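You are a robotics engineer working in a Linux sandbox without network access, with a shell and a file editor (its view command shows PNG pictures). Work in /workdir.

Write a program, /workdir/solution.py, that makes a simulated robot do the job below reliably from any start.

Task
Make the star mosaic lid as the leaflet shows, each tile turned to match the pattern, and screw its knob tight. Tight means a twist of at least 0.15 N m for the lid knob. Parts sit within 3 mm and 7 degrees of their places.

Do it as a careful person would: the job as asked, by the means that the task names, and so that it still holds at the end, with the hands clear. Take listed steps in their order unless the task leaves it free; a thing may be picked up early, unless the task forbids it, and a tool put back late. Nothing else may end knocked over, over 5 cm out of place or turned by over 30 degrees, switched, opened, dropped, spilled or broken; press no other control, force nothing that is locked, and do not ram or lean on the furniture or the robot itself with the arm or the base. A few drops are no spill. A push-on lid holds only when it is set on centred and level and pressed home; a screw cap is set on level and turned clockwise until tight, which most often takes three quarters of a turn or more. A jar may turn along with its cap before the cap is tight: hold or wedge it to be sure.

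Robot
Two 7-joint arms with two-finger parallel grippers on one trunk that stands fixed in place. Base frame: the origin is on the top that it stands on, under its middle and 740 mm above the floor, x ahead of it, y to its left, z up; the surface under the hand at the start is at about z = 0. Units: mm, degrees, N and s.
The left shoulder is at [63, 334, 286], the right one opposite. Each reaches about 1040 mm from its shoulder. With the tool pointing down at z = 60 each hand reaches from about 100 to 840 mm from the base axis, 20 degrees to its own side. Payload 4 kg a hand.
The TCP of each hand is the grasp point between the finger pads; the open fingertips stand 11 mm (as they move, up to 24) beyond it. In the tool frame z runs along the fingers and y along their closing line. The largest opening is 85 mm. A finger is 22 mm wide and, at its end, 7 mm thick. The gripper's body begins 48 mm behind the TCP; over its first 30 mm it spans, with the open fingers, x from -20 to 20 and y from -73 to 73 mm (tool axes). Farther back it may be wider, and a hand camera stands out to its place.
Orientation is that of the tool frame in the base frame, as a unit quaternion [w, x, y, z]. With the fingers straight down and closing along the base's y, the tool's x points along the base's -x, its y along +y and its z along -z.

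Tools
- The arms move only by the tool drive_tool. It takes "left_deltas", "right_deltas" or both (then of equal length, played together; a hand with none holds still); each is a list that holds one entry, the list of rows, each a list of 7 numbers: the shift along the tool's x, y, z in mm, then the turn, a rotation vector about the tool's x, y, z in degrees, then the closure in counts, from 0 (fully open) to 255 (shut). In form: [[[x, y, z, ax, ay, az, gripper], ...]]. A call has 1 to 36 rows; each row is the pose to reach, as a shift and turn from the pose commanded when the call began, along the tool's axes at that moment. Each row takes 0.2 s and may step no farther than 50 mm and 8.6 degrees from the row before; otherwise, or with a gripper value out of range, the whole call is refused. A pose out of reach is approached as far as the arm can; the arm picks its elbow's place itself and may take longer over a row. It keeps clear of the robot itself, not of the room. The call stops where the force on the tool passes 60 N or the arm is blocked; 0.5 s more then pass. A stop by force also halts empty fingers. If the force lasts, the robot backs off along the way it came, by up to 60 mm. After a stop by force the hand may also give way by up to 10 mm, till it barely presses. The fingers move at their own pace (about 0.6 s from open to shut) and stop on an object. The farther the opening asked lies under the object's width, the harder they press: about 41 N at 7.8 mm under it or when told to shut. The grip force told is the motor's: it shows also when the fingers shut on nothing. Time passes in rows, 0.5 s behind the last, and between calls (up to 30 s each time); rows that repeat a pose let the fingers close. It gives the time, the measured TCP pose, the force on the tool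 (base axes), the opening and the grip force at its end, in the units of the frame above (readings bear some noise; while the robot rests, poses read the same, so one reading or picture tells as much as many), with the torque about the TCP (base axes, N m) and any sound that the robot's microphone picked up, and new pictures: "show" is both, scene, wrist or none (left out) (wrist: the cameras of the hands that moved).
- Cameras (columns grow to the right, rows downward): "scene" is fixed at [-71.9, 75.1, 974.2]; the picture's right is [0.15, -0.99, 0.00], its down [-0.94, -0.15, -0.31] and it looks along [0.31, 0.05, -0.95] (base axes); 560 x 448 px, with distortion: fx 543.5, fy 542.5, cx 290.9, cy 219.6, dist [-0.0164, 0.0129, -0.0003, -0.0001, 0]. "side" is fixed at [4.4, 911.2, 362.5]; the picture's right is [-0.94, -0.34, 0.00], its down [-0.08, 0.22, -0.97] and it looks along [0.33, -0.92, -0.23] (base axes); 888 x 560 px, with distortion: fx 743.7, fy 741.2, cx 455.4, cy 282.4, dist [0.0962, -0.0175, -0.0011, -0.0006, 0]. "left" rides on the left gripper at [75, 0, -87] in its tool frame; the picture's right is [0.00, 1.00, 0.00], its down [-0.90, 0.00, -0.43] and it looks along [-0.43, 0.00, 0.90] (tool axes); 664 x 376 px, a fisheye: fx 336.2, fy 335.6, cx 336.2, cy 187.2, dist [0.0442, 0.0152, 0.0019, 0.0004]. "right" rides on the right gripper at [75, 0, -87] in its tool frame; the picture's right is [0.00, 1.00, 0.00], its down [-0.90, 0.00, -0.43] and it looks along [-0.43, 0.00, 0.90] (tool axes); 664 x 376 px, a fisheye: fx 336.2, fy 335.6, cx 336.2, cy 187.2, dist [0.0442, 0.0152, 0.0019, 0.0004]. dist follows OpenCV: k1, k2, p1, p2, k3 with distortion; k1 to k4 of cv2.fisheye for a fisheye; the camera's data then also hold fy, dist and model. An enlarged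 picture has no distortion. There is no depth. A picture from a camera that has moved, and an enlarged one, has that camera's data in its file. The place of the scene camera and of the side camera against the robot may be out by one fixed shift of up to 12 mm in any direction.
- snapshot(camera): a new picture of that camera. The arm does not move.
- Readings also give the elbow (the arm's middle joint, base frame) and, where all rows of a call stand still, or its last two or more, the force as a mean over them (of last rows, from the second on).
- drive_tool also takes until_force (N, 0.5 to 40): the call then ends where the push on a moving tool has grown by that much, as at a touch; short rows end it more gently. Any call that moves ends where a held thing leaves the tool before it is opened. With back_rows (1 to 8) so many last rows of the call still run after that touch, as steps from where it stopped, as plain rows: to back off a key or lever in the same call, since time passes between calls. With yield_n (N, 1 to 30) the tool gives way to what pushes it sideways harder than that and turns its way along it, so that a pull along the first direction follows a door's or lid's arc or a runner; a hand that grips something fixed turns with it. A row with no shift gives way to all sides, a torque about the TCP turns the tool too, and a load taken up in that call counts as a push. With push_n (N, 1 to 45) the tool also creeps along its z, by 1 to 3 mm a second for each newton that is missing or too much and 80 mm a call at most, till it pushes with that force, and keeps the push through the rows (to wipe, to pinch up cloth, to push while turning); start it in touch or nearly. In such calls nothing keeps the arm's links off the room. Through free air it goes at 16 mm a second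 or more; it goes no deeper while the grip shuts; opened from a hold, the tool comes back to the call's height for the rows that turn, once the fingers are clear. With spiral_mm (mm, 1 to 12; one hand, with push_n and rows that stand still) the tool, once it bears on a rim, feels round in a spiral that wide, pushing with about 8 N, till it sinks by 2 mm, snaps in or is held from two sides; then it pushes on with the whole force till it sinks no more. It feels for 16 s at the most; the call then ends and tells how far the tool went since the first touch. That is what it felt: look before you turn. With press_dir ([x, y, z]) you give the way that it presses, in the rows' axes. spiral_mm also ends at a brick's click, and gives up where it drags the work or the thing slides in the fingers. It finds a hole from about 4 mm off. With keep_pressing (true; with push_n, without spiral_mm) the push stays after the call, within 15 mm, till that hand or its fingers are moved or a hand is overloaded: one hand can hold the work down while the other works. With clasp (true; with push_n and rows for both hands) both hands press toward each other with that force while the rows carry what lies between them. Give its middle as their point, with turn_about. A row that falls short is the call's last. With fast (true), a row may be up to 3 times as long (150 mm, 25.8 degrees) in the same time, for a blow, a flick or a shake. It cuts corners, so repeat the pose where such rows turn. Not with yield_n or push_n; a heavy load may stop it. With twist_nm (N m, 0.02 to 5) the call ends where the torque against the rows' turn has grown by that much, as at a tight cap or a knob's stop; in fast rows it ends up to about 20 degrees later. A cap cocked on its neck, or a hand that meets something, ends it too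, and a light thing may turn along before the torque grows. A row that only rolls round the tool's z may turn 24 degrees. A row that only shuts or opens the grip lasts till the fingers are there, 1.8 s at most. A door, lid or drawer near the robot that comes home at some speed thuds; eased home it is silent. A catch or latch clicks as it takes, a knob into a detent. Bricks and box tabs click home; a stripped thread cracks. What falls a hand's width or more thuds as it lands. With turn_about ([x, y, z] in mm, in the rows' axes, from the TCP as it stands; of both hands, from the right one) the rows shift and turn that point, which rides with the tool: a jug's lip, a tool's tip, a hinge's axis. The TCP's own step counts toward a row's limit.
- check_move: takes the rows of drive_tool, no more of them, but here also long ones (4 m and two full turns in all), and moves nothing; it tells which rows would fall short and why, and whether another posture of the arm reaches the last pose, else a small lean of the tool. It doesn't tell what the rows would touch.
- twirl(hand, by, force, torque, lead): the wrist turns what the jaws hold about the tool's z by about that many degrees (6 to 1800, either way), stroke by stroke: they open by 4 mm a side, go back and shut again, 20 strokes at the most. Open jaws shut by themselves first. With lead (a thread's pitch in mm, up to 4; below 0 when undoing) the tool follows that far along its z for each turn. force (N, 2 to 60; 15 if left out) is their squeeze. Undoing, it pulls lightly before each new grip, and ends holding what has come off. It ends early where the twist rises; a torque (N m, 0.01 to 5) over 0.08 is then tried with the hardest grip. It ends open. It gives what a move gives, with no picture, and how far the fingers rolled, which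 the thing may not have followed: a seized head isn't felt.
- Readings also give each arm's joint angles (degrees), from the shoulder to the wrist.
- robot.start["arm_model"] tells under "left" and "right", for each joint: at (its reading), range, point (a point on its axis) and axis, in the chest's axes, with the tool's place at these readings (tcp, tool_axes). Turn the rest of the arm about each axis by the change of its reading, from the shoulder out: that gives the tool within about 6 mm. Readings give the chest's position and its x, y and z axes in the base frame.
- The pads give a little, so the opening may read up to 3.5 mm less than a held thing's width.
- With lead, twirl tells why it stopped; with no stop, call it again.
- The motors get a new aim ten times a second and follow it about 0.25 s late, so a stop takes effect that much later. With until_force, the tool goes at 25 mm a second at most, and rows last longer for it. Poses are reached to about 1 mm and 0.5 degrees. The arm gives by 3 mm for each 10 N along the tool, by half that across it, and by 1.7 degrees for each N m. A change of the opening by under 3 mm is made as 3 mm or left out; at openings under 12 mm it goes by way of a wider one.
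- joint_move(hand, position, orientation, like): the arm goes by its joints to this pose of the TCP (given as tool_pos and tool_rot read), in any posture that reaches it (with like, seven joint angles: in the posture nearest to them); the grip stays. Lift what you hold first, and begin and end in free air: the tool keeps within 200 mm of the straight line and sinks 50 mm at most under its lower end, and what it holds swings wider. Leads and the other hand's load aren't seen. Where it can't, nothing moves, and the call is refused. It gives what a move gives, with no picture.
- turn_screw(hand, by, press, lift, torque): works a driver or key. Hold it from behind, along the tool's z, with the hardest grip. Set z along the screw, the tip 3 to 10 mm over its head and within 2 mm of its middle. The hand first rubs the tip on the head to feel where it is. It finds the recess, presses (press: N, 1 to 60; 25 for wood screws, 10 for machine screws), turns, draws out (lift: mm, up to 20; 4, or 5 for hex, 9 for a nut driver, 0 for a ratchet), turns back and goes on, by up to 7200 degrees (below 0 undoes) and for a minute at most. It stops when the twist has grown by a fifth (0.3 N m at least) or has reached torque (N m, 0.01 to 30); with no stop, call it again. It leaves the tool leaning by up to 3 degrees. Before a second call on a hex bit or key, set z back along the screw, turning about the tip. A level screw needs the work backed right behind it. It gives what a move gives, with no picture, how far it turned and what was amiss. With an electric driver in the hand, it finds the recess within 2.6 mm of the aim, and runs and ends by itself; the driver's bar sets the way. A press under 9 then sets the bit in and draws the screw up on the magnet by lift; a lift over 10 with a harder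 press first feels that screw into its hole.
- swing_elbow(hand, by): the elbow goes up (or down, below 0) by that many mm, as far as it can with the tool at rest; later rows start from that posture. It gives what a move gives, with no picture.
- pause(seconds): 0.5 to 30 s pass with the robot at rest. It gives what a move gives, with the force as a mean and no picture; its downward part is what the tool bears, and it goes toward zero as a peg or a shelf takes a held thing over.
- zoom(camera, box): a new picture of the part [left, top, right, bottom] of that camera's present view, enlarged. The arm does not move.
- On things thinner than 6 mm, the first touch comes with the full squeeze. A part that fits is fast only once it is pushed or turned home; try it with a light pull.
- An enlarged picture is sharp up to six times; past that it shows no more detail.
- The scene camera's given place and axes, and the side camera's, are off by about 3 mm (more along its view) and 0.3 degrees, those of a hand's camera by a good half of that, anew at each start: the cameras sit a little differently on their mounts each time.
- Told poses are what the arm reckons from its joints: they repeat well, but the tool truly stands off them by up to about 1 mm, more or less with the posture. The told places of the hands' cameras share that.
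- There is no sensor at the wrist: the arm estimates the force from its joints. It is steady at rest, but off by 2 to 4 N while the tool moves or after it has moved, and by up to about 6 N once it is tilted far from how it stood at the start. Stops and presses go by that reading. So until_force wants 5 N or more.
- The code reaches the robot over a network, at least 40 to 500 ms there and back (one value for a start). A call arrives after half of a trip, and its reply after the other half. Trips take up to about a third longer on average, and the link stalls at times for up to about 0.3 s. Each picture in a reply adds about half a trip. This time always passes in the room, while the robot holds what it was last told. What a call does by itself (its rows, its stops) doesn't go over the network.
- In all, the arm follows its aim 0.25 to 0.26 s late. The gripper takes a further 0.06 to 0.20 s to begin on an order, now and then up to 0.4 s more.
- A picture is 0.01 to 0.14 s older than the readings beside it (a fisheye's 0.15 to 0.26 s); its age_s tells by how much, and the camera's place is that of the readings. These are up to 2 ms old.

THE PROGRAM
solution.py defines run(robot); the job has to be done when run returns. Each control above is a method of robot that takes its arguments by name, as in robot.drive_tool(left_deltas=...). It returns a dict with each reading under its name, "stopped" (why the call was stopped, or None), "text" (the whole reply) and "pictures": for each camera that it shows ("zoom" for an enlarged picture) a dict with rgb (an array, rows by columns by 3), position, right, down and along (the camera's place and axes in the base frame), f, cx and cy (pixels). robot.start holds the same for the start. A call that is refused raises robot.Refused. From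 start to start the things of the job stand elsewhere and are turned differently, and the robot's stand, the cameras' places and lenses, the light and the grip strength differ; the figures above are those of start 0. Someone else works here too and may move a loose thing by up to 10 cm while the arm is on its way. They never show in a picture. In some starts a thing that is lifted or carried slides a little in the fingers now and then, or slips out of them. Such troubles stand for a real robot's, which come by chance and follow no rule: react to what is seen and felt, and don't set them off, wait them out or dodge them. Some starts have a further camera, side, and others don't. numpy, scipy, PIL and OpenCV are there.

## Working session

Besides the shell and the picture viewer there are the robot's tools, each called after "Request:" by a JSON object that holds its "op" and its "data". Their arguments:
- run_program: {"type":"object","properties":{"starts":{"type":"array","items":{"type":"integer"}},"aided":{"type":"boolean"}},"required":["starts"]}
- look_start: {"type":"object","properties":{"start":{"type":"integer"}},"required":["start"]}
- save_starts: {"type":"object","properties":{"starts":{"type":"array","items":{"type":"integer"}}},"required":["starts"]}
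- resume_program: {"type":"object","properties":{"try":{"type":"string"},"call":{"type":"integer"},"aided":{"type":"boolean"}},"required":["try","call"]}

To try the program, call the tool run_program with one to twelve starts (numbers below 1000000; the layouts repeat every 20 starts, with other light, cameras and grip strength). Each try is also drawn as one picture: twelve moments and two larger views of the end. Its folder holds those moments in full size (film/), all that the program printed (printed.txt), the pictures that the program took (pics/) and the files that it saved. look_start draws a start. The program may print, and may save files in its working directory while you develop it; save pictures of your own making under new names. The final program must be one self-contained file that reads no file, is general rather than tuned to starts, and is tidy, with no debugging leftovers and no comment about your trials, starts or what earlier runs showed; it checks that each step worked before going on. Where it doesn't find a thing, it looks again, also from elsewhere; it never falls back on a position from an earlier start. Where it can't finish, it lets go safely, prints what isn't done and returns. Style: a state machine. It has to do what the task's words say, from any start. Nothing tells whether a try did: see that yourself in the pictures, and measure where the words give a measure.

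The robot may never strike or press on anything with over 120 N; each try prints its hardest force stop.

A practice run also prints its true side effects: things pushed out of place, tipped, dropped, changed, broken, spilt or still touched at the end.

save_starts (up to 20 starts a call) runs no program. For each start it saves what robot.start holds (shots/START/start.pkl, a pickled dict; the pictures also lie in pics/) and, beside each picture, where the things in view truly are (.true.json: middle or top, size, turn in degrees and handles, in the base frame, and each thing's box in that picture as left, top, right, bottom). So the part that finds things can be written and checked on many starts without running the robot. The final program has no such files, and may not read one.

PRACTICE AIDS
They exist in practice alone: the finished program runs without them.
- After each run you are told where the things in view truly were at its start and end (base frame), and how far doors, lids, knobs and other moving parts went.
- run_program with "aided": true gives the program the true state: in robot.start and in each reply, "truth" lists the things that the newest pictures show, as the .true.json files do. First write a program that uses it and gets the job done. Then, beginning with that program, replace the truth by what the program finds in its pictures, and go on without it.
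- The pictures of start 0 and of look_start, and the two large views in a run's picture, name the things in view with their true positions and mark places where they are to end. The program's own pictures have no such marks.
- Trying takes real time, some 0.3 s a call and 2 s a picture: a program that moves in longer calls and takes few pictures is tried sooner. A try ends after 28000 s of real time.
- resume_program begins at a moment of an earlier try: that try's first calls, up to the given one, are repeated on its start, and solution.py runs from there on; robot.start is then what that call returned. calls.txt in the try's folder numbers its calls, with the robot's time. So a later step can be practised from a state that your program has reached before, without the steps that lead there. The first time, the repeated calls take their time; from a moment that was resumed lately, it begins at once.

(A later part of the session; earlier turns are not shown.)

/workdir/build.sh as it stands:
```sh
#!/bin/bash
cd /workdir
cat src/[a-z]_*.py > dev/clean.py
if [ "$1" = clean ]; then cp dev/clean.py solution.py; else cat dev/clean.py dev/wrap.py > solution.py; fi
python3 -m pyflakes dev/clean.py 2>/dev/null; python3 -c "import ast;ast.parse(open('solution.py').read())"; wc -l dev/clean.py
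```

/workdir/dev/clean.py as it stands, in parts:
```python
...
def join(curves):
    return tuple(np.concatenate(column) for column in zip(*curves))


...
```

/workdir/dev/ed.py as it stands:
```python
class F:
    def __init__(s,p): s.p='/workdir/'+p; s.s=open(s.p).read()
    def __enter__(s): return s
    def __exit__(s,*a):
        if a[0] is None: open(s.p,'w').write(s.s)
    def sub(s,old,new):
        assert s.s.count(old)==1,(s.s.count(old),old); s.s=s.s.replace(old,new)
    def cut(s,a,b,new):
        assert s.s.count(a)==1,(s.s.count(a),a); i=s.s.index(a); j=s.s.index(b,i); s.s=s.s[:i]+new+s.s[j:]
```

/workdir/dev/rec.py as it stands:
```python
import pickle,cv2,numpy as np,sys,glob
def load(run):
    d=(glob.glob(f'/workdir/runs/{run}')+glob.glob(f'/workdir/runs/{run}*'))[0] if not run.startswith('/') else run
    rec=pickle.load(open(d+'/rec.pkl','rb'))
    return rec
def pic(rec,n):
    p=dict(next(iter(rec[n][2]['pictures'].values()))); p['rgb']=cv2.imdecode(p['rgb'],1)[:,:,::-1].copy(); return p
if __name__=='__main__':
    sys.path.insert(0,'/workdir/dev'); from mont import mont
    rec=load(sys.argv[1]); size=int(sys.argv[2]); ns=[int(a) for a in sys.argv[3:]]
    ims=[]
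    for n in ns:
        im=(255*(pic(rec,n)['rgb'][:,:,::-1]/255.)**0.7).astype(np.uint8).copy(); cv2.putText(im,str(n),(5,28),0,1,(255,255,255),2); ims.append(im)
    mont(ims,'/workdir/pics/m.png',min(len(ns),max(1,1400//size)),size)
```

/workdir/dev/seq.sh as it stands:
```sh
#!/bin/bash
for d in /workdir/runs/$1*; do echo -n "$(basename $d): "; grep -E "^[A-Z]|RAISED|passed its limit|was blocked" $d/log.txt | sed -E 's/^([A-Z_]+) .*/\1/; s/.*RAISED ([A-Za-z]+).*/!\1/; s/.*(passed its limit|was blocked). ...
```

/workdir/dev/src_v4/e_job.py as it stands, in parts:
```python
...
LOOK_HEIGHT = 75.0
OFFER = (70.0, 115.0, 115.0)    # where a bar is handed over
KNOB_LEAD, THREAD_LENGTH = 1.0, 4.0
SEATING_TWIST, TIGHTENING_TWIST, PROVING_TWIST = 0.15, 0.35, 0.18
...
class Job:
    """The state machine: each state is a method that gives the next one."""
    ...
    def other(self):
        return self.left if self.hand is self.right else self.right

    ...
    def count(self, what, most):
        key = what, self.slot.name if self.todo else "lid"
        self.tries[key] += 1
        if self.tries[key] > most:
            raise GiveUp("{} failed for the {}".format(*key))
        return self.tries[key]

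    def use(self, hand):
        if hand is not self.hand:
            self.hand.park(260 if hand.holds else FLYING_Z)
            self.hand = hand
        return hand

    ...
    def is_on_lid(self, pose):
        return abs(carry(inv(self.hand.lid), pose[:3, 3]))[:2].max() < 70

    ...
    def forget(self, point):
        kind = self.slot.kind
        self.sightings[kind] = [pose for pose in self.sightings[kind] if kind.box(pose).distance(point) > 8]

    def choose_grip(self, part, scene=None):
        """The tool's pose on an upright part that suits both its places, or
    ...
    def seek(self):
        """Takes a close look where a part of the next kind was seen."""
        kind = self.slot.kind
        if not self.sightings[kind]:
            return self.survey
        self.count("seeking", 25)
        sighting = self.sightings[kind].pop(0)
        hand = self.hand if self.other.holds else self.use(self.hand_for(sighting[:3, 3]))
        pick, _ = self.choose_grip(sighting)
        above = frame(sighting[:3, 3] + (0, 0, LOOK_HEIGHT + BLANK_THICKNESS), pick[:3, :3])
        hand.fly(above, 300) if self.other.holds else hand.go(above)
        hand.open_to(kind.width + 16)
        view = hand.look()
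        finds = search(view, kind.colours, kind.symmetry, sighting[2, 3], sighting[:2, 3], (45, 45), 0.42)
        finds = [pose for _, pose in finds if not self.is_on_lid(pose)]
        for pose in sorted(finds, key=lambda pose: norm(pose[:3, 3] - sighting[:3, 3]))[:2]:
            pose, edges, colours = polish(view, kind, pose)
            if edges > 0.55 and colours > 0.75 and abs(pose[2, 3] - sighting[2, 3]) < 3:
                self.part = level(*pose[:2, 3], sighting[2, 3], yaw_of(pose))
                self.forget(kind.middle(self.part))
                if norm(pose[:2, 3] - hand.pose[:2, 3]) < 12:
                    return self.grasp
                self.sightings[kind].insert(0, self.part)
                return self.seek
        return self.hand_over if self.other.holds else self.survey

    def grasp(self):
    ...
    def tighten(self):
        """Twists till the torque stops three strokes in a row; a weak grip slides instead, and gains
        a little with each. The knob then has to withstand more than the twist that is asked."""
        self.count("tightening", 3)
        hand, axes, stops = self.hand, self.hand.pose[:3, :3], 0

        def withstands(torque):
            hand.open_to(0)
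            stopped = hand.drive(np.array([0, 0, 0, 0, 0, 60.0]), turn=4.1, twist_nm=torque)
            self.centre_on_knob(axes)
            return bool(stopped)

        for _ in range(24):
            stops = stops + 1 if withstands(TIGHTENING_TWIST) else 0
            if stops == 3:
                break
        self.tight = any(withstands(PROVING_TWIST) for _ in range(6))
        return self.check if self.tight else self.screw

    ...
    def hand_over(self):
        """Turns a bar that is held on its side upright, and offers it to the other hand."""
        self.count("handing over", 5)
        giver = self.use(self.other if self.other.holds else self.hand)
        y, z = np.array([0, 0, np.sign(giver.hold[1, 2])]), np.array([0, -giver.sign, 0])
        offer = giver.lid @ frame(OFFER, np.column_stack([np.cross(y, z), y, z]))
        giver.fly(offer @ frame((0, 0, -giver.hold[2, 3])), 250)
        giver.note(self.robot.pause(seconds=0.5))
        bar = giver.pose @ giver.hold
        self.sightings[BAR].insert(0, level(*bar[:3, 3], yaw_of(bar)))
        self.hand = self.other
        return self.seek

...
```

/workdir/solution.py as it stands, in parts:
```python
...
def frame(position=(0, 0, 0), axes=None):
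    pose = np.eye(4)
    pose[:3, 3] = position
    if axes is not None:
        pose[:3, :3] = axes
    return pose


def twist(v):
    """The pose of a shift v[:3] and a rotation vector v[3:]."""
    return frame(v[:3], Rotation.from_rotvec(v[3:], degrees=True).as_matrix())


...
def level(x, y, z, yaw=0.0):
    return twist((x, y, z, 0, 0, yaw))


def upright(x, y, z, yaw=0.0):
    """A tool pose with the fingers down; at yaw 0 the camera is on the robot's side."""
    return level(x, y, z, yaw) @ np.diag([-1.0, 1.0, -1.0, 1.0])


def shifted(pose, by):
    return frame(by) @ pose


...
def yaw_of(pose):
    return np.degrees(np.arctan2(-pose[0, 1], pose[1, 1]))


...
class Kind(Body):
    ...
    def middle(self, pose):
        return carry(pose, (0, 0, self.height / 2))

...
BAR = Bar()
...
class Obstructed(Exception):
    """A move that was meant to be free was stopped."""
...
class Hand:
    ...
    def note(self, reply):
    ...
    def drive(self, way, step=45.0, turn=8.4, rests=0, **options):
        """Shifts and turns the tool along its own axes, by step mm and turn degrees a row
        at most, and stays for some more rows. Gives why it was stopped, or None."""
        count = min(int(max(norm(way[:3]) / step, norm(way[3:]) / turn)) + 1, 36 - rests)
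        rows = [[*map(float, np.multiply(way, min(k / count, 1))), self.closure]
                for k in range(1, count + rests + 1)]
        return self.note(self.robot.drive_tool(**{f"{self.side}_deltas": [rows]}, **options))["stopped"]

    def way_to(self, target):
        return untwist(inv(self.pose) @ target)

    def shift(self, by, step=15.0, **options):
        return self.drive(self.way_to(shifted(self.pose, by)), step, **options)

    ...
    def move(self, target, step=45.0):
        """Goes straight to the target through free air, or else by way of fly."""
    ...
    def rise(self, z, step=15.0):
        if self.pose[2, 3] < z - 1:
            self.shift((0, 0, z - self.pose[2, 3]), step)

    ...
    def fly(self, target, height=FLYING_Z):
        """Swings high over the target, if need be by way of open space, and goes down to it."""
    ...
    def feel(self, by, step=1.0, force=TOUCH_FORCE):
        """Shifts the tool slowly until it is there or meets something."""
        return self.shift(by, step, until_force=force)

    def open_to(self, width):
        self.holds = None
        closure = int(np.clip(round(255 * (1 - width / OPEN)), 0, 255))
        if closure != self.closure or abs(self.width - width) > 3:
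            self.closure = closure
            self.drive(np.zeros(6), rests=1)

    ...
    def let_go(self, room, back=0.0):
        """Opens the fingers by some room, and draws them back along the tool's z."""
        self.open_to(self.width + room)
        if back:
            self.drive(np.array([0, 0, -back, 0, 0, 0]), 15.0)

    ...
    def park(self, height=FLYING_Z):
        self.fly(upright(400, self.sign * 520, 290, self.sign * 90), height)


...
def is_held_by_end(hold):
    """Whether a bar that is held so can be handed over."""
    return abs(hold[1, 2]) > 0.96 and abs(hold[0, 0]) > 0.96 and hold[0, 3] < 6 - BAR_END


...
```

```bash
cd /workdir && sed -n 345,385p src/e_job.py; cat runs/035_start4/printed.txt | cut -c1-200
```

```text
            self.other.park(260)
        return self.bring

    # ------------------------------------------------------------ placing

    def tool_at(self, offset):
        """The tool's pose with the held part at this offset from its place,
        raised if the fingertips would touch what lies under them."""
        lid, slot = self.hand.lid, self.slot
        pose = shifted(slot.pose, offset) @ inv(self.hand.hold)
        lowest = min(box.corners()[:, 2].min() for box in finger_boxes(pose, slot.kind.width))
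        return lid @ shifted(pose, (0, 0, max(0, slot.floor + 0.8 - lowest)))

    def bring(self):
        """Carries the part over its place, and sees how it sits in the fingers."""
        hand, slot, kind = self.hand, self.slot, self.slot.kind
        self.count("placing", 14)
        hover = self.tool_at((*slot.path[0][:2], CARRY_HEIGHT + kind.hangs - slot.pose[2, 3]))
        hand.rise(hover[2, 3])
        hand.move(hover, 25.0)
        view = hand.look()
        view.blocks = finger_boxes(hand.pose, hand.width + 1) + view.blocks[2:]
        hand.hold = inv(hand.pose) @ fit_held(view, kind, hand.pose, hand.hold)
        self.follow_lid(view, [kind.box(hand.pose @ hand.hold, 1.5)])
        return self.insert if hand.hold[2, 2] < -0.95 else self.set_down

    def insert(self):
        """Leads the part along its path, feeling its way. Further tries aim a little aside."""
        hand, slot = self.hand, self.slot
        attempt = self.tries["placing", slot.name]
        aside = carry(level(0, 0, 0, 90 * attempt), (0.9 * (attempt > 2), 0, 0))
        stops = [self.tool_at(offset + aside) for offset in slot.path]
        hand.align(shifted(stops[0], (0, 0, max(0, hand.pose[2, 3] - stops[0][2, 3]))), 0.8, 3)
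        if hand.feel(stops[0][:3, 3] - hand.pose[:3, 3], 2.0):
            return self.bring if attempt % 4 else self.set_down
        hand.align(stops[0])
        for start, end in zip(stops, stops[1:]):
            by = end[:3, 3] - start[:3, 3]
            if end is stops[-1] and by[2] < -0.5:
                hand.feel(by - (0, 0, 1 + 0.3 * slot.push), force=slot.push)
            elif norm(by) > 0.1 and hand.feel(by) and by[2] < -0.5:
l (272, -25) 1 70 0 x=+1 [15, 14, -32, 103, 8, 65, -49] -> [-61, 101, -64, 130, -12, 19, 40] err 0 1 elb 212  
l (272, -25) 1 100 30 x=+1 [22, 16, -20, 99, 6, 66, -74] -> [-32, 19, -54, 145, -126, 20, 77] err 47 42 elb 686  
l (272, -25) -1 70 0 x=-1 [10, 16, -38, 102, 10, 66, 129] -> [-64, 112, -74, 129, 30, 22, 177] err 1 1 elb 136  
l (272, -25) -1 100 30 x=-1 [24, 16, -18, 99, 5, 66, 107] -> [-45, 38, -81, 145, -29, -16, 162] err 47 41 elb 622  
l (272, 125) 1 70 0 x=+1 [-29, 5, -49, 114, 4, 63, -22] -> [-73, 82, -48, 118, -22, 56, 52] err 1 0 elb 353  
l (272, 125) 1 100 30 x=+1 [-25, 10, -46, 109, 8, 64, -55] -> [-103, 122, -77, 138, 63, 31, -34] err 6 2 elb 70 stopped in row 11 (left hand): the arm was blocked (upper arm on something outside); the
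l (272, 125) -1 70 0 x=-1 [-23, 4, -43, 114, 4, 63, 158] -> [-86, 113, -81, 118, 26, 56, 176] err 1 1 elb 124  
l (272, 125) -1 100 30 x=-1 [-26, 10, -48, 110, 8, 64, 125] -> [-103, 124, -80, 139, 67, 33, 139] err 2 2 elb 55 stopped in row 11 (left hand): the arm was blocked (upper arm on something outside); th
l (322, 75) 1 70 0 x=+1 [-12, 15, -43, 104, 11, 65, -35] -> [-64, 86, -54, 116, -24, 48, 48] err 2 0 elb 320  ['the left upper arm leant on something, up to 11 N']
l (322, 75) 1 100 30 x=+1 [8, 15, -17, 100, 5, 66, -56] -> [-82, 109, -66, 137, -21, 1, 51] err 0 0 elb 151  
l (322, 75) -1 70 0 x=-1 [-14, 16, -46, 104, 12, 66, 144] -> [-74, 113, -83, 115, 27, 48, 175] err 1 0 elb 125  
l (322, 75) -1 100 30 x=-1 [-1, 16, -28, 100, 8, 66, 120] -> [-83, 110, -67, 137, 34, 1, 177] err 1 0 elb 146  
r (272, -25) 1 70 0 x=-1 [53, 29, -5, 77, 2, 74, 122] -> [-28, 110, -73, 128, 29, -12, 176] err 1 0 elb 151  
r (272, -25) 1 100 30 x=-1 [52, 32, -2, 73, 1, 75, 96] -> [13, 54, -45, 145, 0, -73, 128] err 23 21 elb 535  
r (272, -25) -1 70 0 x=+1 [54, 29, -3, 77, 1, 73, -57] -> [-29, 112, -76, 128, 10, -12, 16] err 0 0 elb 133  
r (272, -25) -1 100 30 x=+1 [52, 32, -3, 73, 2, 75, -84] -> [12, 56, -47, 145, 0, -74, -49] err 22 20 elb 526  
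r (272, 125) 1 70 0 x=-1 [68, 50, 14, 40, -10, 92, 120] -> [-3, 109, -80, 113, 25, -22, 176] err 2 0 elb 153  
r (272, 125) 1 100 30 x=-1 [64, 53, 13, 33, -11, 95, 93] -> [61, 65, -2, 123, -2, -97, 91] err 1 0 elb 466  
r (272, 125) -1 70 0 x=+1 [71, 51, 24, 39, -18, 93, -56] -> [40, 64, -3, 115, -132, 88, 92] err 1 0 elb 468  
r (272, 125) -1 100 30 x=+1 [65, 53, 16, 33, -12, 95, -87] -> [45, 68, -22, 122, 6, -96, -69] err 1 0 elb 444  
r (322, 75) 1 70 0 x=-1 [61, 46, 10, 47, -7, 87, 126] -> [-13, 109, -81, 112, 24, -10, 176] err 0 1 elb 157  
r (322, 75) 1 100 30 x=-1 [60, 49, 16, 40, -12, 91, 100] -> [22, 75, -37, 124, 22, -90, 128] err 1 0 elb 396  
r (322, 75) -1 70 0 x=+1 [66, 47, 23, 47, -17, 89, -49] -> [32, 64, -1, 114, -122, 88, 89] err 1 0 elb 469  
r (322, 75) -1 100 30 x=+1 [62, 50, 22, 40, -16, 92, -78] -> [21, 77, -39, 124, 22, -89, -50] err 1 0 elb 388  
Not done: far bar, left bar, centre tile, far point tile, left point tile, right point tile, near point tile, far left corner tile, far right corner tile, near left corner tile, near right corner tile
calls 82 real 171 {}
```

```bash
cd /workdir && ls runs/034_start70; for r in runs/032_* runs/034_*; do python3 - "$r" <<'E'
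import sys,re,pickle
d=sys.argv[1]
L=open(d+'/log.txt').read().split('\n')
s=''.join(('S' if 'STOP' in l else '.') if '0.35}' in l else ('P' if 'STOP' in l else 'p') for l in L if 'twist_nm' in l)
rec=pickle.load(open(d+'/rec.pkl','rb'))
f=[max(o.get('left_finger_force',0),o.get('right_finger_force',0)) for n,k,o in rec if 'twist_nm' in k]
print(d, round(max(f),1) if f else None, s)
E
done; ls runs/034_start70/*.txt; head -c 1500 runs/034_start70/printed.txt
```

```text
calls.txt
film
film.png
hunts.pkl
log.txt
looks.pkl
pics
printed.txt
rec.pkl
snaps.pkl
solution.py
runs/032_start60 38.8 SSSP
runs/032_start61 40.4 SSSP
runs/032_start62 35.0 SSSP
runs/032_start63 26.6 ...S...SS...SSSP
runs/032_start64 35.4 SS..S.SSSP
runs/032_start65 27.4 .SS...SS.SSSP
runs/032_start66 34.0 SSSP
runs/032_start67 40.1 S.SSSP
runs/032_start68 28.3 .S..S.SSSP
runs/032_start69 32.2 S.SSSP
runs/032_start77 29.5 ....SS...S......S.......P
runs/032_start79 25.2 S.S.S.SSSP
runs/034_start180 30.5 SS....SSSP
runs/034_start181 44.7 SSSP
runs/034_start182 20.6 S........S.........S...SP
runs/034_start183 38.0 SSSP
runs/034_start70 26.1 SSSP
runs/034_start71 None 
runs/034_start72 28.6 SSSP
runs/034_start73 41.2 .SSSP
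runs/034_start74 33.1 SSSP
runs/034_start75 25.2 S.S........SSSP
runs/034_start76 27.3 S.....S.SSSP
runs/034_start78 43.2 SSSP
runs/034_start70/calls.txt
runs/034_start70/log.txt
runs/034_start70/printed.txt
calls 537 real 1331 {}
```

```bash
cd /workdir && cp -r src dev/src_v5 && PYTHONPATH=dev python3 - <<'E'
from ed import F
with F('src/e_job.py') as f:
    f.sub('''OFFER = (70.0, 115.0, 115.0)    # where a bar is handed over
''','''OFFER_X, OFFER_Y, OFFER_Z = 420.0, 185.0, 170.0     # where the right hand offers a bar; the left mirrors it
''')
    f.sub('''        """Twists till the torque stops three strokes in a row; a weak grip slides instead, and gains
        a little with each. The knob then has to withstand more than the twist that is asked."""''',
'''        """Twists till the torque has stopped ten strokes; a weak grip slides instead, and gains
        a little with each. The knob then has to withstand more than the twist that is asked."""''')
    f.sub('''            stops = stops + 1 if withstands(TIGHTENING_TWIST) else 0
            if stops == 3:
''','''            stops += withstands(TIGHTENING_TWIST)
            if stops == 10:
''')
    f.sub("pose[:3, 3]))[:2].max() < 70","pose[:3, 3])).max() < 70")
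    f.sub('''                self.forget(kind.middle(self.part))
                if norm(pose[:2, 3] - hand.pose[:2, 3]) < 12:
''','''                self.forget(kind.middle(self.part))
                if self.other.holds:
                    self.other.hold = inv(self.other.pose) @ self.part
                    if not is_held_by_end(self.other.hold):
                        return self.hand_over
                if norm(pose[:2, 3] - hand.pose[:2, 3]) < 12:
''')
    f.cut('''        self.count("handing over", 5)''','''        giver.note(self.robot.pause(seconds=0.5))
        bar =''','''        attempt = self.count("handing over", 9)
        giver = self.use(self.other if self.other.holds else self.hand)
        side, roll = giver.sign, np.sign(giver.hold[1, 2])
        offer = upright(OFFER_X, -side * OFFER_Y, OFFER_Z, 30 * side + 90 * (1 + side * roll))
        giver.fly(shifted(offer, (0, 0, 95)), 250)
        if attempt % 3 == 0 or not is_held_by_end(giver.hold):
            return self.set_down
        stopped = giver.drive(giver.way_to(offer @ twist((0, 0, 0, -90 * roll, 0, 0))), 20.0)
        if stopped:
            raise Obstructed(stopped)
''')
E
./build.sh && cat >> solution.py <<'E'
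def _x(self):
    for h in (self.left,self.right):
        h.shift((330 - h.pose[0, 3], 0, 300 - h.pose[2, 3]), 45.0); h.park()
        h.lid = level(300, 50, 39)
    def show(tag):
        o=self.robot.rec[-1][2]
        print('  ',tag,*[f"{s[0]} {np.round(o[s+'_joint angles']).astype(int).tolist()} elb {round(o[s+'_elbow'][2])}" for s in ('left','right')], o.get('stopped') or '')
    for h in (self.left,self.right):
      for sg in (1,-1):
        for pick in (upright(300,h.sign*120,120,0), upright(350,-h.sign*100,120,h.sign*120)):
            self.tries.clear(); self.hand=h
            print(h.side,sg,pick[:2,3],yaw_of(pick))
            try:
                h.fly(pick); h.open_to(24)
                h.hold=frame((-49,-12*sg,16),np.column_stack([(1,0,0),(0,0,-sg),(0,sg,0)]))
                self.hand_over(); show('offer')
                o=self.hand; s=self.sightings[BAR].pop(0)
                print('   bar',s[:3,3],round(yaw_of(s)),'up',(h.pose@h.hold)[2,2].round(2))
                g,_=self.choose_grip(s)
                o.fly(frame(s[:3,3]+(0,0,87),g[:3,:3]),300); o.open_to(30); show('above')
                st=o.feel(g[:3,3]-o.pose[:3,3],3.0); show('down')
                if pick[0,3]>320:
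                    o.rise(o.pose[2,3]+50); o.park(260); self.hand=h; self.hand_over(); show('again')
                    self.hand=h
                    h.let_go(18,back=60); show('back'); h.park(260); show('park')
                else:
                    h.note(self.robot.pause(seconds=0.5)); h.let_go(18,back=60); show('back'); h.park(260); show('park')
                    o.move(upright(350,50,120,yaw_of(o.pose)),25.0); show('bring'); o.park(260)
            except Obstructed as e: print('   OBSTRUCTED',e)
    return None
Job.find_blank=_x
E
```

```text
1633 dev/clean.py
```

Request:
{"op": "run_program", "data": {"starts": [4], "aided": true}}

```text
start 4: the program ran to its end; ended at 519 s after 172 calls; force stops 0; side effects: none; picture: runs/036_start4/film.png
truly, at the start (base frame, mm): frame bar middle [267.0, 230.0, 44.0], turned -90.0 degrees; frame bar middle [325.0, 230.0, 44.0], turned -90.0 degrees; frame bar middle [383.0, 230.0, 44.0], turned -90.0 degrees; frame bar middle [441.0, 230.0, 44.0], turned -90.0 degrees; centre tile middle [332.0, -168.0, 34.0], turned -90.0 degrees; point tile middle [262.0, -100.0, 34.0], turned 0.0 degrees; point tile middle [262.0, -236.0, 34.0], turned -90.0 degrees; point tile middle [332.0, -236.0, 34.0], turned -180.0 degrees; point tile middle [402.0, -168.0, 34.0], turned -90.0 degrees; corner tile middle [262.0, -168.0, 34.0], turned 90.0 degrees; corner tile middle [332.0, -100.0, 34.0], turned 0.0 degrees; corner tile middle [402.0, -100.0, 34.0], turned -90.0 degrees; corner tile middle [402.0, -236.0, 34.0], turned 0.0 degrees; wooden collar middle [457.0, 60.0, 32.0], turned -90.0 degrees; lid knob middle [457.0, -10.0, 36.0], turned -90.0 degrees; lid blank middle [322.0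, 25.0, 50.0], turned -90.0 degrees
truly, at the end (base frame, mm): frame bar middle [267.0, 230.0, 44.0], turned -90.0 degrees; frame bar middle [325.0, 230.0, 44.0], turned -90.0 degrees; frame bar middle [383.0, 230.0, 44.0], turned -90.0 degrees; frame bar middle [441.0, 230.0, 44.0], turned -90.0 degrees; centre tile middle [332.0, -168.0, 34.0], turned -90.0 degrees; point tile middle [262.0, -100.0, 34.0], turned 0.0 degrees; point tile middle [262.0, -236.0, 34.0], turned -90.0 degrees; point tile middle [332.0, -236.0, 34.0], turned -180.0 degrees; point tile middle [402.0, -168.0, 34.0], turned -90.0 degrees; corner tile middle [262.0, -168.0, 34.0], turned 90.0 degrees; corner tile middle [332.0, -100.0, 34.0], turned 0.0 degrees; corner tile middle [402.0, -100.0, 34.0], turned -90.0 degrees; corner tile middle [402.0, -236.0, 34.0], turned 0.0 degrees; wooden collar middle [457.0, 60.0, 32.0], turned -90.0 degrees; lid knob middle [457.0, -10.0, 36.0], turned -90.0 degrees; white tray middle [227.0, -785.0, 15.0], turned -90.0 degrees
2, 59, 7] elb 670 r [22, 73, -38, 126, 20, -89, 129] elb 411 
   back l [17, 24, -5, 97, 2, 59, 7] elb 670 r [20, 75, -35, 136, 25, -100, 132] elb 396 
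   park l [17, 24, -5, 97, 2, 59, 7] elb 670 r [-42, 13, -16, 95, 4, 72, 115] elb 696 
   bring l [39, 27, -6, 110, 5, 43, -18] elb 660 r [-42, 13, -16, 95, 4, 72, 115] elb 696 
right 1 [350. 100.] -119.99999999999999
   offer l [-41, 13, -15, 95, 4, 72, 116] elb 696 r [22, 72, -36, 126, 20, -90, 127] elb 418 
   bar [471.03 174.22 157.59] 150 up 1.0
   above l [17, 21, -5, 92, 2, 67, 8] elb 678 r [23, 72, -36, 126, 20, -90, 127] elb 418 
   down l [17, 24, -5, 97, 2, 59, 8] elb 670 r [23, 72, -36, 126, 20, -90, 127] elb 418 
   again l [-43, 13, -17, 95, 4, 72, 115] elb 696 r [22, 73, -38, 126, 21, -89, 129] elb 411 
   back l [-43, 13, -17, 95, 4, 72, 115] elb 696 r [20, 75, -35, 136, 25, -100, 132] elb 396 
   park l [-43, 13, -17, 95, 4, 72, 115] elb 696 r [-43, 13, -17, 95, 4, 72, 115] elb 696 
right -1 [ 300. -120.] -0.0
   offer l [-43, 13, -17, 95, 4, 72, 115] elb 696 r [20, 75, -40, 126, 20, -89, -49] elb 402 
   bar [384.69 224.57 157.23] -30 up 1.0
   above l [-37, 26, -76, 107, 27, 69, 163] elb 667 r [20, 74, -40, 126, 20, -89, -49] elb 402 
   down l [-33, 29, -71, 113, 32, 61, 158] elb 655 r [20, 75, -40, 126, 20, -89, -49] elb 402 
   back l [-33, 29, -71, 113, 32, 61, 158] elb 655 r [18, 77, -38, 136, 25, -99, -45] elb 384 
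   park l [-33, 29, -71, 113, 32, 61, 158] elb 655 r [-44, 13, -18, 95, 4, 72, 115] elb 696 
   bring l [8, 40, -55, 109, 41, 54, 128] elb 612 r [-44, 13, -18, 95, 4, 72, 115] elb 696 
right -1 [350. 100.] -119.99999999999999
   offer l [-43, 13, -18, 95, 4, 72, 115] elb 696 r [20, 75, -40, 126, 21, -89, -48] elb 401 
   bar [386.05 223.5  158.82] -30 up 1.0
   above l [-38, 25, -76, 108, 26, 68, 163] elb 669 r [20, 75, -40, 126, 21, -89, -48] elb 401 
   down l [-33, 29, -71, 113, 31, 61, 158] elb 657 r [20, 75, -40, 126, 21, -89, -48] elb 401 
   again l [-43, 13, -17, 95, 4, 72, 115] elb 696 r [20, 74, -40, 126, 20, -88, -49] elb 404 
   back l [-43, 13, -17, 95, 4, 72, 115] elb 696 r [18, 76, -38, 136, 25, -98, -45] elb 390 
   park l [-43, 13, -17, 95, 4, 72, 115] elb 696 r [-41, 13, -15, 96, 4, 72, 115] elb 696 
Not done: far bar, left bar, centre tile, far point tile, left point tile, right point tile, near point tile, far left corner tile, far right corner tile, near left corner tile, near right corner tile, right bar, near bar, collar, knob
calls 172 real 249 {}
```

```bash
cd /workdir && head -32 runs/036_start4/printed.txt; grep -c leant runs/036_start4/log.txt; grep -c REFUSED runs/036_start4/log.txt
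```

```text
left 1 [300. 120.] -0.0
   offer l [19, 75, -41, 126, 21, -88, -48] elb 400 r [-43, 13, -18, 95, 4, 72, 115] elb 696 
   bar [ 385.58 -223.04  157.9 ] 30 up 1.0
   above l [19, 75, -41, 126, 21, -88, -48] elb 400 r [-37, 25, -75, 107, 26, 68, 163] elb 669 
   down l [19, 75, -41, 126, 21, -88, -48] elb 400 r [-32, 29, -70, 113, 31, 61, 158] elb 657 
   back l [17, 77, -39, 136, 25, -97, -44] elb 385 r [-32, 29, -71, 113, 31, 61, 158] elb 658 
   park l [-42, 13, -16, 95, 4, 72, 115] elb 696 r [-32, 29, -71, 113, 31, 61, 158] elb 658 
   bring l [-42, 13, -16, 95, 4, 72, 115] elb 696 r [22, 46, -52, 94, 41, 60, 123] elb 581 
left 1 [ 350. -100.] 119.99999999999999
   offer l [19, 75, -41, 126, 21, -88, -47] elb 396 r [-43, 14, -17, 95, 4, 72, 115] elb 695 
   bar [ 386.36 -223.19  157.01] 30 up 1.0
   above l [19, 75, -41, 126, 21, -88, -47] elb 396 r [-37, 26, -76, 108, 27, 68, 163] elb 667 
   down l [19, 75, -41, 126, 21, -88, -47] elb 396 r [-34, 31, -74, 113, 34, 62, 156] elb 649 
   again l [20, 75, -41, 126, 20, -88, -48] elb 399 r [-43, 13, -17, 95, 4, 72, 115] elb 696 
   back l [18, 77, -39, 136, 25, -98, -44] elb 382 r [-43, 13, -17, 95, 4, 72, 115] elb 696 
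   park l [-44, 14, -18, 95, 4, 72, 115] elb 695 r [-43, 13, -17, 95, 4, 72, 115] elb 696 
left -1 [300. 120.] -0.0
   offer l [21, 74, -38, 126, 21, -89, 129] elb 408 r [-43, 13, -17, 95, 4, 72, 115] elb 696 
   bar [ 471.08 -173.21  157.93] -150 up 1.0
   above l [21, 74, -38, 126, 21, -89, 129] elb 408 r [18, 21, -4, 92, 2, 67, 8] elb 678 
   down l [21, 74, -38, 126, 21, -89, 129] elb 408 r [18, 24, -4, 97, 2, 59, 8] elb 670 
   back l [19, 76, -36, 136, 25, -99, 133] elb 393 r [18, 24, -4, 97, 2, 59, 8] elb 670 
   park l [-41, 13, -14, 95, 4, 72, 116] elb 696 r [18, 24, -4, 97, 2, 59, 8] elb 670 
   bring l [-41, 13, -14, 95, 4, 72, 116] elb 696 r [49, 35, -6, 95, 5, 50, -26] elb 632 
left -1 [ 350. -100.] 119.99999999999999
   offer l [21, 74, -39, 126, 21, -89, 130] elb 408 r [-43, 13, -17, 95, 4, 72, 115] elb 696 
   bar [ 471.13 -174.88  158.59] -150 up 1.0
   above l [21, 74, -39, 126, 21, -89, 130] elb 408 r [17, 21, -5, 92, 2, 67, 8] elb 678 
   down l [21, 74, -39, 126, 21, -89, 130] elb 408 r [17, 24, -5, 97, 2, 59, 7] elb 671 
   again l [21, 74, -39, 126, 21, -89, 129] elb 408 r [-42, 13, -16, 95, 4, 72, 115] elb 696 
   back l [19, 76, -36, 136, 25, -99, 133] elb 393 r [-42, 13, -16, 95, 4, 72, 115] elb 696 
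   park l [-44, 13, -18, 95, 4, 72, 115] elb 696 r [-42, 13, -16, 95, 4, 72, 115] elb 696 
0
0
```

```bash
cd /workdir && W=900 dev/seq.sh 034_start71; python3 dev/resume.py 034_start71 502
```

```text
034_start71: .......... !slip LOCATE RESCUE SET_DOWN LOCATE .. !slip LOCATE LOCATE RESCUE HAND_OVER SEEK HAND_OVER SEEK HAND_OVER SEEK SEEK GRASP HAND_OVER SEEK SEEK GRASP HAND_OVER SEEK SEEK GRASP HAND_OVER !GiveUp FINISH SET_DOWN 

1633 dev/clean.py
resume at call 502 rescue 12
```

Request:
{"op": "resume_program", "data": {"try": "034_start71", "call": 502}}

```text
start 71: the program ran to its end; ended at 1460 s after 205 calls; force stops 0; side effects: none; picture: runs/037_start71/film.png
truly, at the start (base frame, mm): frame bar middle [217.0, 230.0, 44.0], turned -90.0 degrees; frame bar middle [275.0, 230.0, 44.0], turned -90.0 degrees; frame bar middle [333.0, 230.0, 44.0], turned -90.0 degrees; frame bar middle [391.0, 230.0, 44.0], turned -90.0 degrees; centre tile middle [282.0, -168.0, 34.0], turned -90.0 degrees; point tile middle [212.0, -100.0, 34.0], turned 0.0 degrees; point tile middle [212.0, -236.0, 34.0], turned -90.0 degrees; point tile middle [282.0, -236.0, 34.0], turned 180.0 degrees; point tile middle [352.0, -168.0, 34.0], turned -90.0 degrees; corner tile middle [212.0, -168.0, 34.0], turned 90.0 degrees; corner tile middle [282.0, -100.0, 34.0], turned 0.0 degrees; corner tile middle [352.0, -100.0, 34.0], turned -90.0 degrees; corner tile middle [352.0, -236.0, 34.0], turned 0.0 degrees; wooden collar middle [407.0, 60.0, 32.0], turned -90.0 degrees; lid knob middle [407.0, -10.0, 36.0], turned -90.0 degrees; mosaic lid leaflet middle [592.0, 49.0, 133.0], turned -93.0 degrees
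truly, at the end (base frame, mm): frame bar middle [220.0, 17.0, 47.0], turned 90.0 degrees; frame bar middle [280.0, -27.0, 47.0], turned 1.0 degrees; frame bar middle [265.0, 78.0, 47.0], turned -179.0 degrees; frame bar middle [325.0, 33.0, 47.0], turned -89.0 degrees; centre tile middle [273.0, 25.0, 46.0], turned -90.0 degrees; point tile middle [273.0, 56.0, 46.0], turned 1.0 degrees; point tile middle [273.0, -5.0, 46.0], turned -180.0 degrees; point tile middle [303.0, 26.0, 46.0], turned -89.0 degrees; point tile middle [243.0, 25.0, 46.0], turned 90.0 degrees; corner tile middle [243.0, -5.0, 46.0], turned -180.0 degrees; corner tile middle [303.0, 56.0, 46.0], turned 1.0 degrees; corner tile middle [303.0, -4.0, 46.0], turned -89.0 degrees; corner tile middle [243.0, 56.0, 46.0], turned 91.0 degrees; wooden collar middle [273.0, 25.0, 58.0], turned -91.0 degrees; lid knob middle [272.0, 25.0, 72.0], turned -108.0 degrees; white tray middle [177.0, -785.0, 15.0], turned -90.0 degrees
calls 707 real 857 {}
```

```bash
cd /workdir; W=900 dev/seq.sh 037; grep -c leant runs/037_start71/log.txt; grep -n "HAND_OVER" -A28 runs/037_start71/log.txt | cut -c1-210 | head -60; python3 - <<'E'
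L=open('/workdir/runs/037_start71/log.txt').read().split('\n')
print(''.join(('S' if 'STOP' in l else '.') if '0.35}' in l else ('P' if 'STOP' in l else 'p') for l in L if 'twist_nm' in l))
E
```

```text
037_start71: RESCUE HAND_OVER ..SEEK GRASP BRING INSERT SCREW TIGHTEN CHECK FINISH 

0
11:HAND_OVER near bar
12-  #509 t=968.7 r n=5 d=[-0.5, -2.8, -194.8, 0.0, -0.0, -0.0, 255.0]  -> p=[188.8, 133.0, 250.1] F=[0.3, -0.4, 0.0] w=23.9 j=[99, 28, 38, 85, -17, 72, -149]
13-  #510 t=981.9 r JOINT -> p=[419.8, 185.3, 264.7] j=[59, 48, 12, 40, -9, 92, 99] like=[35, 32, -30, 105, 22, 48, 75] 
14-  #511 t=986.6 r n=11 d=[-0.5, -0.1, 94.7, -90.0, -0.1, -0.1, 255.0]  -> p=[420.5, 184.7, 170.4] F=[0.6, -3.8, -1.6] w=23.9 j=[21, 73, -38, 126, 21, -89, 129]
15-SEEK near bar
16-  #513 t=988.6 l n=1 d=[0.0, 0.0, -9.7, 0.0, 0.0, -0.0, 255.0]  -> p=[400.3, 520.2, 300.1] F=[-0.7, -0.8, -0.6] w=0.0 j=[-42, 13, -16, 94, 4, 74, 116]
17-  #514 t=994.8 l JOINT -> p=[474.2, 179.3, 300.0] j=[18, 19, -3, 85, 1, 76, 10] like=[0, 32, -30, 105, 22, 48, -10] 
18-  #515 t=995.9 l n=2 d=[0.1, -0.1, 55.9, 0.1, -0.0, -0.1, 255.0]  -> p=[474.2, 179.0, 243.4] F=[0.7, -0.8, 0.0] w=0.0 j=[18, 21, -3, 92, 1, 67, 8]
19-  #516 t=997.3 l n=2 d=[0.0, 0.0, 0.0, 0.0, 0.0, 0.0, 165.0]  -> p=[474.3, 179.1, 243.6] F=[0.3, -0.3, 0.3] w=30.1 j=[18, 21, -3, 92, 1, 66, 8]
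20-  #518 zoom left
21-  search ['frame bar'] 0.69@[200, 155, 152]
22-  fit frame bar n=9 lid:[200.36 155.14 118.45  -0.05  -0.02 150.57] vs guess:[ 0.43 -0.04  0.03 -0.01  0.04 -0.21] e=0.84 c=0.99
23-GRASP near bar
24-  #519 t=1000.1 l n=1 d=[-0.0, 1.2, 8.8, -0.1, 0.0, 0.3, 165.0]  -> p=[473.4, 178.6, 234.5] F=[1.9, -0.5, -0.1] w=30.1 j=[18, 22, -3, 93, 2, 65, 9]
25-  #520 t=1003.3 l n=13 d=[0.5, 0.4, 37.6, 0.0, -0.0, 0.0, 165.0] {'until_force': 9.0} -> p=[473.9, 177.6, 197.1] F=[0.3, 0.7, -0.4] w=30.1 j=[18, 24, -3, 97, 2, 59, 8]
26-  #521 t=1004.4 l n=2 d=[-0.3, -0.2, 0.1, -0.1, 0.0, -0.2, 165.0]  -> p=[474.1, 177.5, 197.5] F=[0.3, 0.9, -0.6] w=30.1 j=[18, 24, -3, 97, 2, 59, 8]
27-  #522 t=1005.4 l n=2 d=[-0.5, -0.2, 0.4, -0.1, -0.1, -0.2, 165.0]  -> p=[474.1, 178.7, 197.7] F=[0.9, 0.2, -1.9] w=30.1 j=[18, 24, -3, 97, 1, 59, 8]
28-  #523 t=1006.8 l n=2 d=[0.0, 0.0, 0.0, 0.0, 0.0, 0.0, 255.0]  -> p=[474.0, 178.6, 197.6] F=[0.4, -0.6, -1.0] w=14.0 j=[18, 24, -3, 97, 1, 59, 8]
29-  #525 t=1010.3 r n=2 d=[0.0, 0.0, 0.0, 0.0, 0.0, 0.0, 129.0]  -> p=[420.5, 184.8, 170.3] F=[0.1, -2.8, -1.5] w=41.9 j=[21, 73, -38, 126, 21, -89, 129]
30-  #526 t=1011.9 r n=5 d=[0.0, 0.0, -60.0, 0.0, 0.0, 0.0, 129.0]  -> p=[390.3, 132.2, 170.6] F=[-1.1, -1.8, 0.6] w=41.9 j=[19, 76, -36, 136, 25, -99, 133]
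31-  #527 t=1013.1 r n=2 d=[-0.0, 89.4, -0.1, -0.0, -0.0, -0.0, 129.0]  -> p=[389.5, 131.8, 259.8] F=[0.3, -1.9, -1.5] w=41.9 j=[16, 60, -45, 140, 14, -90, 129]
32-  #528 t=1022.0 r JOINT -> p=[400.3, -520.2, 289.5] j=[-44, 14, -18, 95, 4, 72, 115] like=[-49, 32, -30, 105, 22, 48, 99] 
33-BRING near bar
34-  #529 t=1025.3 l n=13 d=[-145.3, 269.6, 72.1, 0.3, 0.2, 61.0, 255.0]  -> p=[213.0, 15.8, 126.2] F=[0.0, -0.8, -1.2] w=14.0 j=[46, 23, -23, 120, 14, 40, 12]
35-  #531 zoom left
36-  fit frame bar n=63 lid:[-58.13  -9.88  47.64   0.73   0.6  -89.9 ] vs guess:[ 0.52 -0.05  0.74 -0.    0.92  0.06] e=0.64 c=0.92
37-  lid moved [ 0.66  0.1   0.   -0.    0.    0.31] e=0.70
38-INSERT near bar
39-  #532 t=1028.2 l n=2 d=[0.4, -1.0, 0.0, -0.1, -0.1, -0.2, 255.0]  -> p=[214.8, 15.3, 125.8] F=[1.0, 0.9, -0.6] w=14.0 j=[46, 23, -23, 119, 14, 40, 13]
....S.S.S....SSSSSS.SP
```

View /workdir/runs/037_start71/film.png

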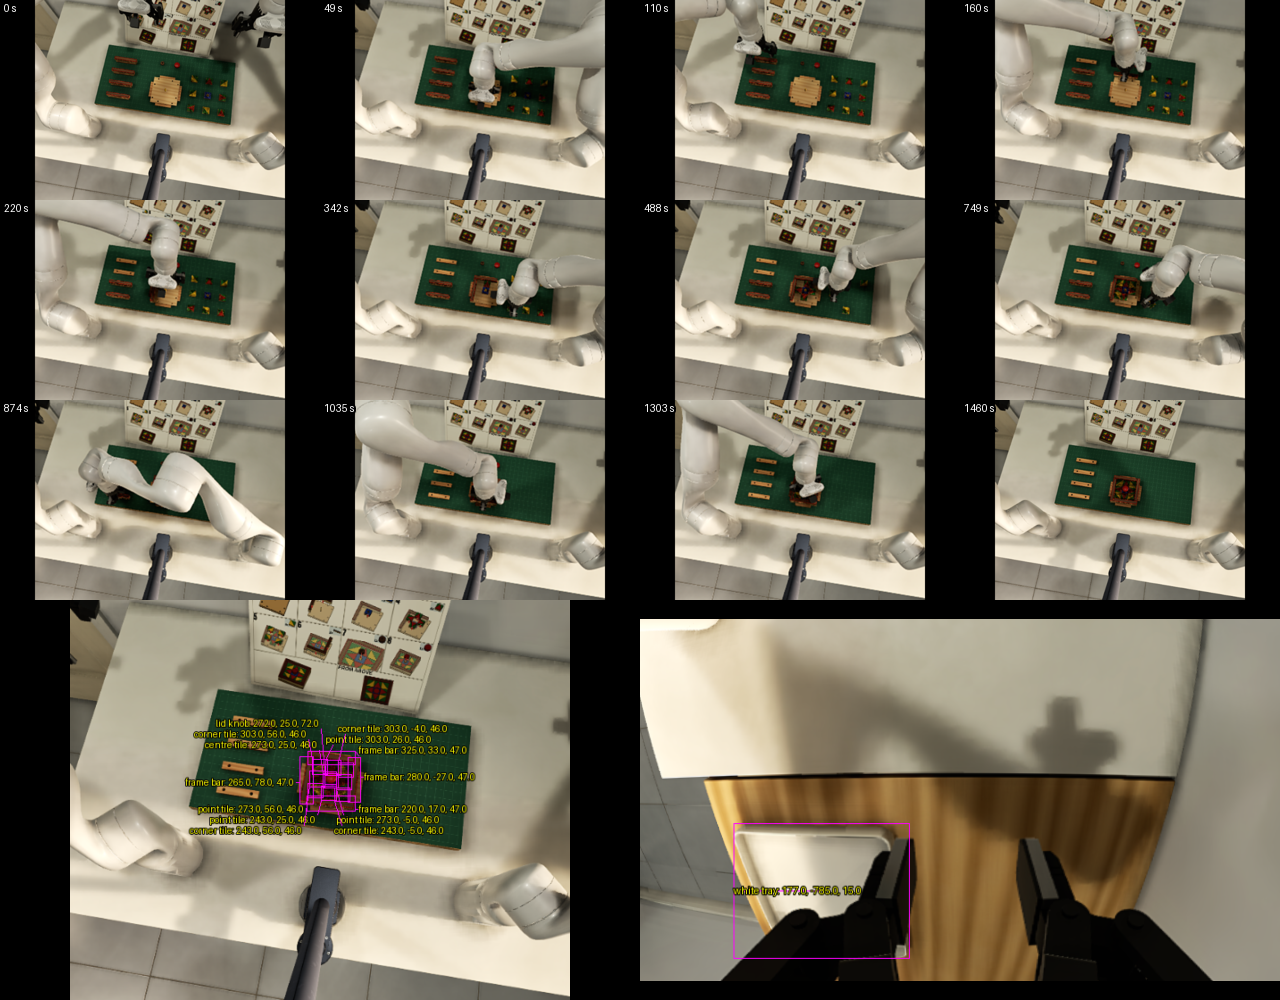

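```bash
cd /workdir && python3 dev/resume.py 034_start70 516; python3 - <<'E'
import pickle
for r in ('034_start181','034_start72','024_start34'):
    s=pickle.load(open(f'/workdir/runs/{r}/snaps.pkl','rb'))
    print(r,[(n,k) for n,k,_ in s if k in('tighten','rescue','hand_over')])
E
```

```text
1633 dev/clean.py
resume at call 513 tighten 14
034_start181 [(459, 'tighten')]
034_start72 [(588, 'tighten')]
024_start34 [(438, 'rescue'), (447, 'hand_over')]
```

Request:
{"op": "resume_program", "data": {"try": "034_start70", "call": 513}}

```text
start 70: the program ran to its end; ended at 1170 s after 82 calls; force stops 0; side effects: none; picture: runs/038_start70/film.png
truly, at the start (base frame, mm): frame bar middle [217.0, 280.0, 44.0], turned -90.0 degrees; frame bar middle [275.0, 280.0, 44.0], turned -90.0 degrees; frame bar middle [333.0, 280.0, 44.0], turned -90.0 degrees; frame bar middle [391.0, 280.0, 44.0], turned -90.0 degrees; centre tile middle [282.0, -118.0, 34.0], turned -90.0 degrees; point tile middle [212.0, -50.0, 34.0], turned 0.0 degrees; point tile middle [212.0, -186.0, 34.0], turned -90.0 degrees; point tile middle [282.0, -186.0, 34.0], turned -180.0 degrees; point tile middle [352.0, -118.0, 34.0], turned -90.0 degrees; corner tile middle [212.0, -118.0, 34.0], turned 90.0 degrees; corner tile middle [282.0, -50.0, 34.0], turned 0.0 degrees; corner tile middle [352.0, -50.0, 34.0], turned -90.0 degrees; corner tile middle [352.0, -186.0, 34.0], turned 0.0 degrees; wooden collar middle [407.0, 110.0, 32.0], turned -90.0 degrees; lid knob middle [407.0, 40.0, 36.0], turned -90.0 degrees; mosaic lid leaflet middle [600.0, 132.0, 133.0], turned -90.0 degrees
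truly, at the end (base frame, mm): frame bar middle [220.0, 67.0, 47.0], turned -89.0 degrees; frame bar middle [264.0, 128.0, 47.0], turned -180.0 degrees; frame bar middle [325.0, 83.0, 47.0], turned -89.0 degrees; frame bar middle [280.0, 22.0, 47.0], turned 1.0 degrees; centre tile middle [272.0, 75.0, 46.0], turned -90.0 degrees; point tile middle [273.0, 45.0, 46.0], turned 180.0 degrees; point tile middle [242.0, 75.0, 46.0], turned 90.0 degrees; point tile middle [303.0, 75.0, 46.0], turned -90.0 degrees; point tile middle [272.0, 105.0, 46.0], turned 1.0 degrees; corner tile middle [243.0, 44.0, 46.0], turned 180.0 degrees; corner tile middle [302.0, 105.0, 46.0], turned 1.0 degrees; corner tile middle [303.0, 45.0, 46.0], turned -90.0 degrees; corner tile middle [242.0, 105.0, 46.0], turned 91.0 degrees; wooden collar middle [272.0, 75.0, 58.0], turned -90.0 degrees; lid knob middle [272.0, 75.0, 72.0], turned -102.0 degrees; white tray middle [177.0, -735.0, 15.0], turned -90.0 degrees
calls 595 real 233 {}
```

```bash
cd /workdir && cat > dev/strokes.py <<'E'
import sys,glob,pickle
for d in sorted(glob.glob(f'/workdir/runs/{sys.argv[1]}*')):
    L=open(d+'/log.txt').read().split('\n')
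    s=''.join(('S' if 'STOP' in l else '.') if '0.35}' in l else ('P' if 'STOP' in l else 'p') for l in L if 'twist_nm' in l)
    rec=pickle.load(open(d+'/rec.pkl','rb'))
    f=[max(o.get('left_finger_force',0),o.get('right_finger_force',0)) for n,k,o in rec if 'twist_nm' in k]
    print(d.split('/')[-1], round(max(f),1) if f else None, s, [l[-60:] for l in L if 'SOUND' in l])
E
python3 dev/strokes.py 038; python3 dev/resume.py 034_start181 459
```

```text
038_start70 26.3 S.SS.S.S..SS.SSSP []
1633 dev/clean.py
resume at call 459 tighten 14
```

Request:
{"op": "resume_program", "data": {"try": "034_start181", "call": 459}}

```text
start 181: the program ran to its end; ended at 1003 s after 54 calls; force stops 0; side effects: none; picture: runs/039_start181/film.png
truly, at the start (base frame, mm): frame bar middle [217.0, 230.0, 44.0], turned -90.0 degrees; frame bar middle [275.0, 230.0, 44.0], turned -90.0 degrees; frame bar middle [333.0, 230.0, 44.0], turned -90.0 degrees; frame bar middle [391.0, 230.0, 44.0], turned -90.0 degrees; centre tile middle [282.0, -168.0, 34.0], turned -90.0 degrees; point tile middle [212.0, -100.0, 34.0], turned 0.0 degrees; point tile middle [212.0, -236.0, 34.0], turned -90.0 degrees; point tile middle [282.0, -236.0, 34.0], turned -180.0 degrees; point tile middle [352.0, -168.0, 34.0], turned -90.0 degrees; corner tile middle [212.0, -168.0, 34.0], turned 90.0 degrees; corner tile middle [282.0, -100.0, 34.0], turned 0.0 degrees; corner tile middle [352.0, -100.0, 34.0], turned -90.0 degrees; corner tile middle [352.0, -236.0, 34.0], turned 0.0 degrees; wooden collar middle [407.0, 60.0, 32.0], turned -90.0 degrees; lid knob middle [407.0, -10.0, 36.0], turned -90.0 degrees; mosaic lid leaflet middle [592.0, 66.0, 133.0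], turned -92.0 degrees
truly, at the end (base frame, mm): frame bar middle [220.0, 17.0, 47.0], turned -89.0 degrees; frame bar middle [265.0, 78.0, 47.0], turned 1.0 degrees; frame bar middle [280.0, -28.0, 47.0], turned 1.0 degrees; frame bar middle [325.0, 33.0, 47.0], turned -89.0 degrees; centre tile middle [272.0, 25.0, 46.0], turned -89.0 degrees; point tile middle [242.0, 24.0, 46.0], turned 91.0 degrees; point tile middle [273.0, -5.0, 46.0], turned -179.0 degrees; point tile middle [303.0, 26.0, 46.0], turned -89.0 degrees; point tile middle [272.0, 55.0, 46.0], turned 1.0 degrees; corner tile middle [242.0, 55.0, 46.0], turned 91.0 degrees; corner tile middle [302.0, 56.0, 46.0], turned 1.0 degrees; corner tile middle [303.0, -5.0, 46.0], turned -89.0 degrees; corner tile middle [243.0, -6.0, 46.0], turned -179.0 degrees; wooden collar middle [272.0, 25.0, 58.0], turned -90.0 degrees; lid knob middle [272.0, 25.0, 72.0], turned -108.0 degrees; white tray middle [177.0, -785.0, 15.0], turned -90.0 degrees
calls 513 real 117 {}
```

```bash
cd /workdir && python3 dev/strokes.py 039; W=900 dev/seq.sh 024_start34; python3 dev/resume.py 024_start34 438
```

```text
039_start181 44.2 SSSSSSSSSSP []
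024_start34: ...... !slip LOCATE ..... !slip LOCATE LOCATE RESCUE HAND_OVER ....FINISH 

1633 dev/clean.py
resume at call 438 rescue 11
```

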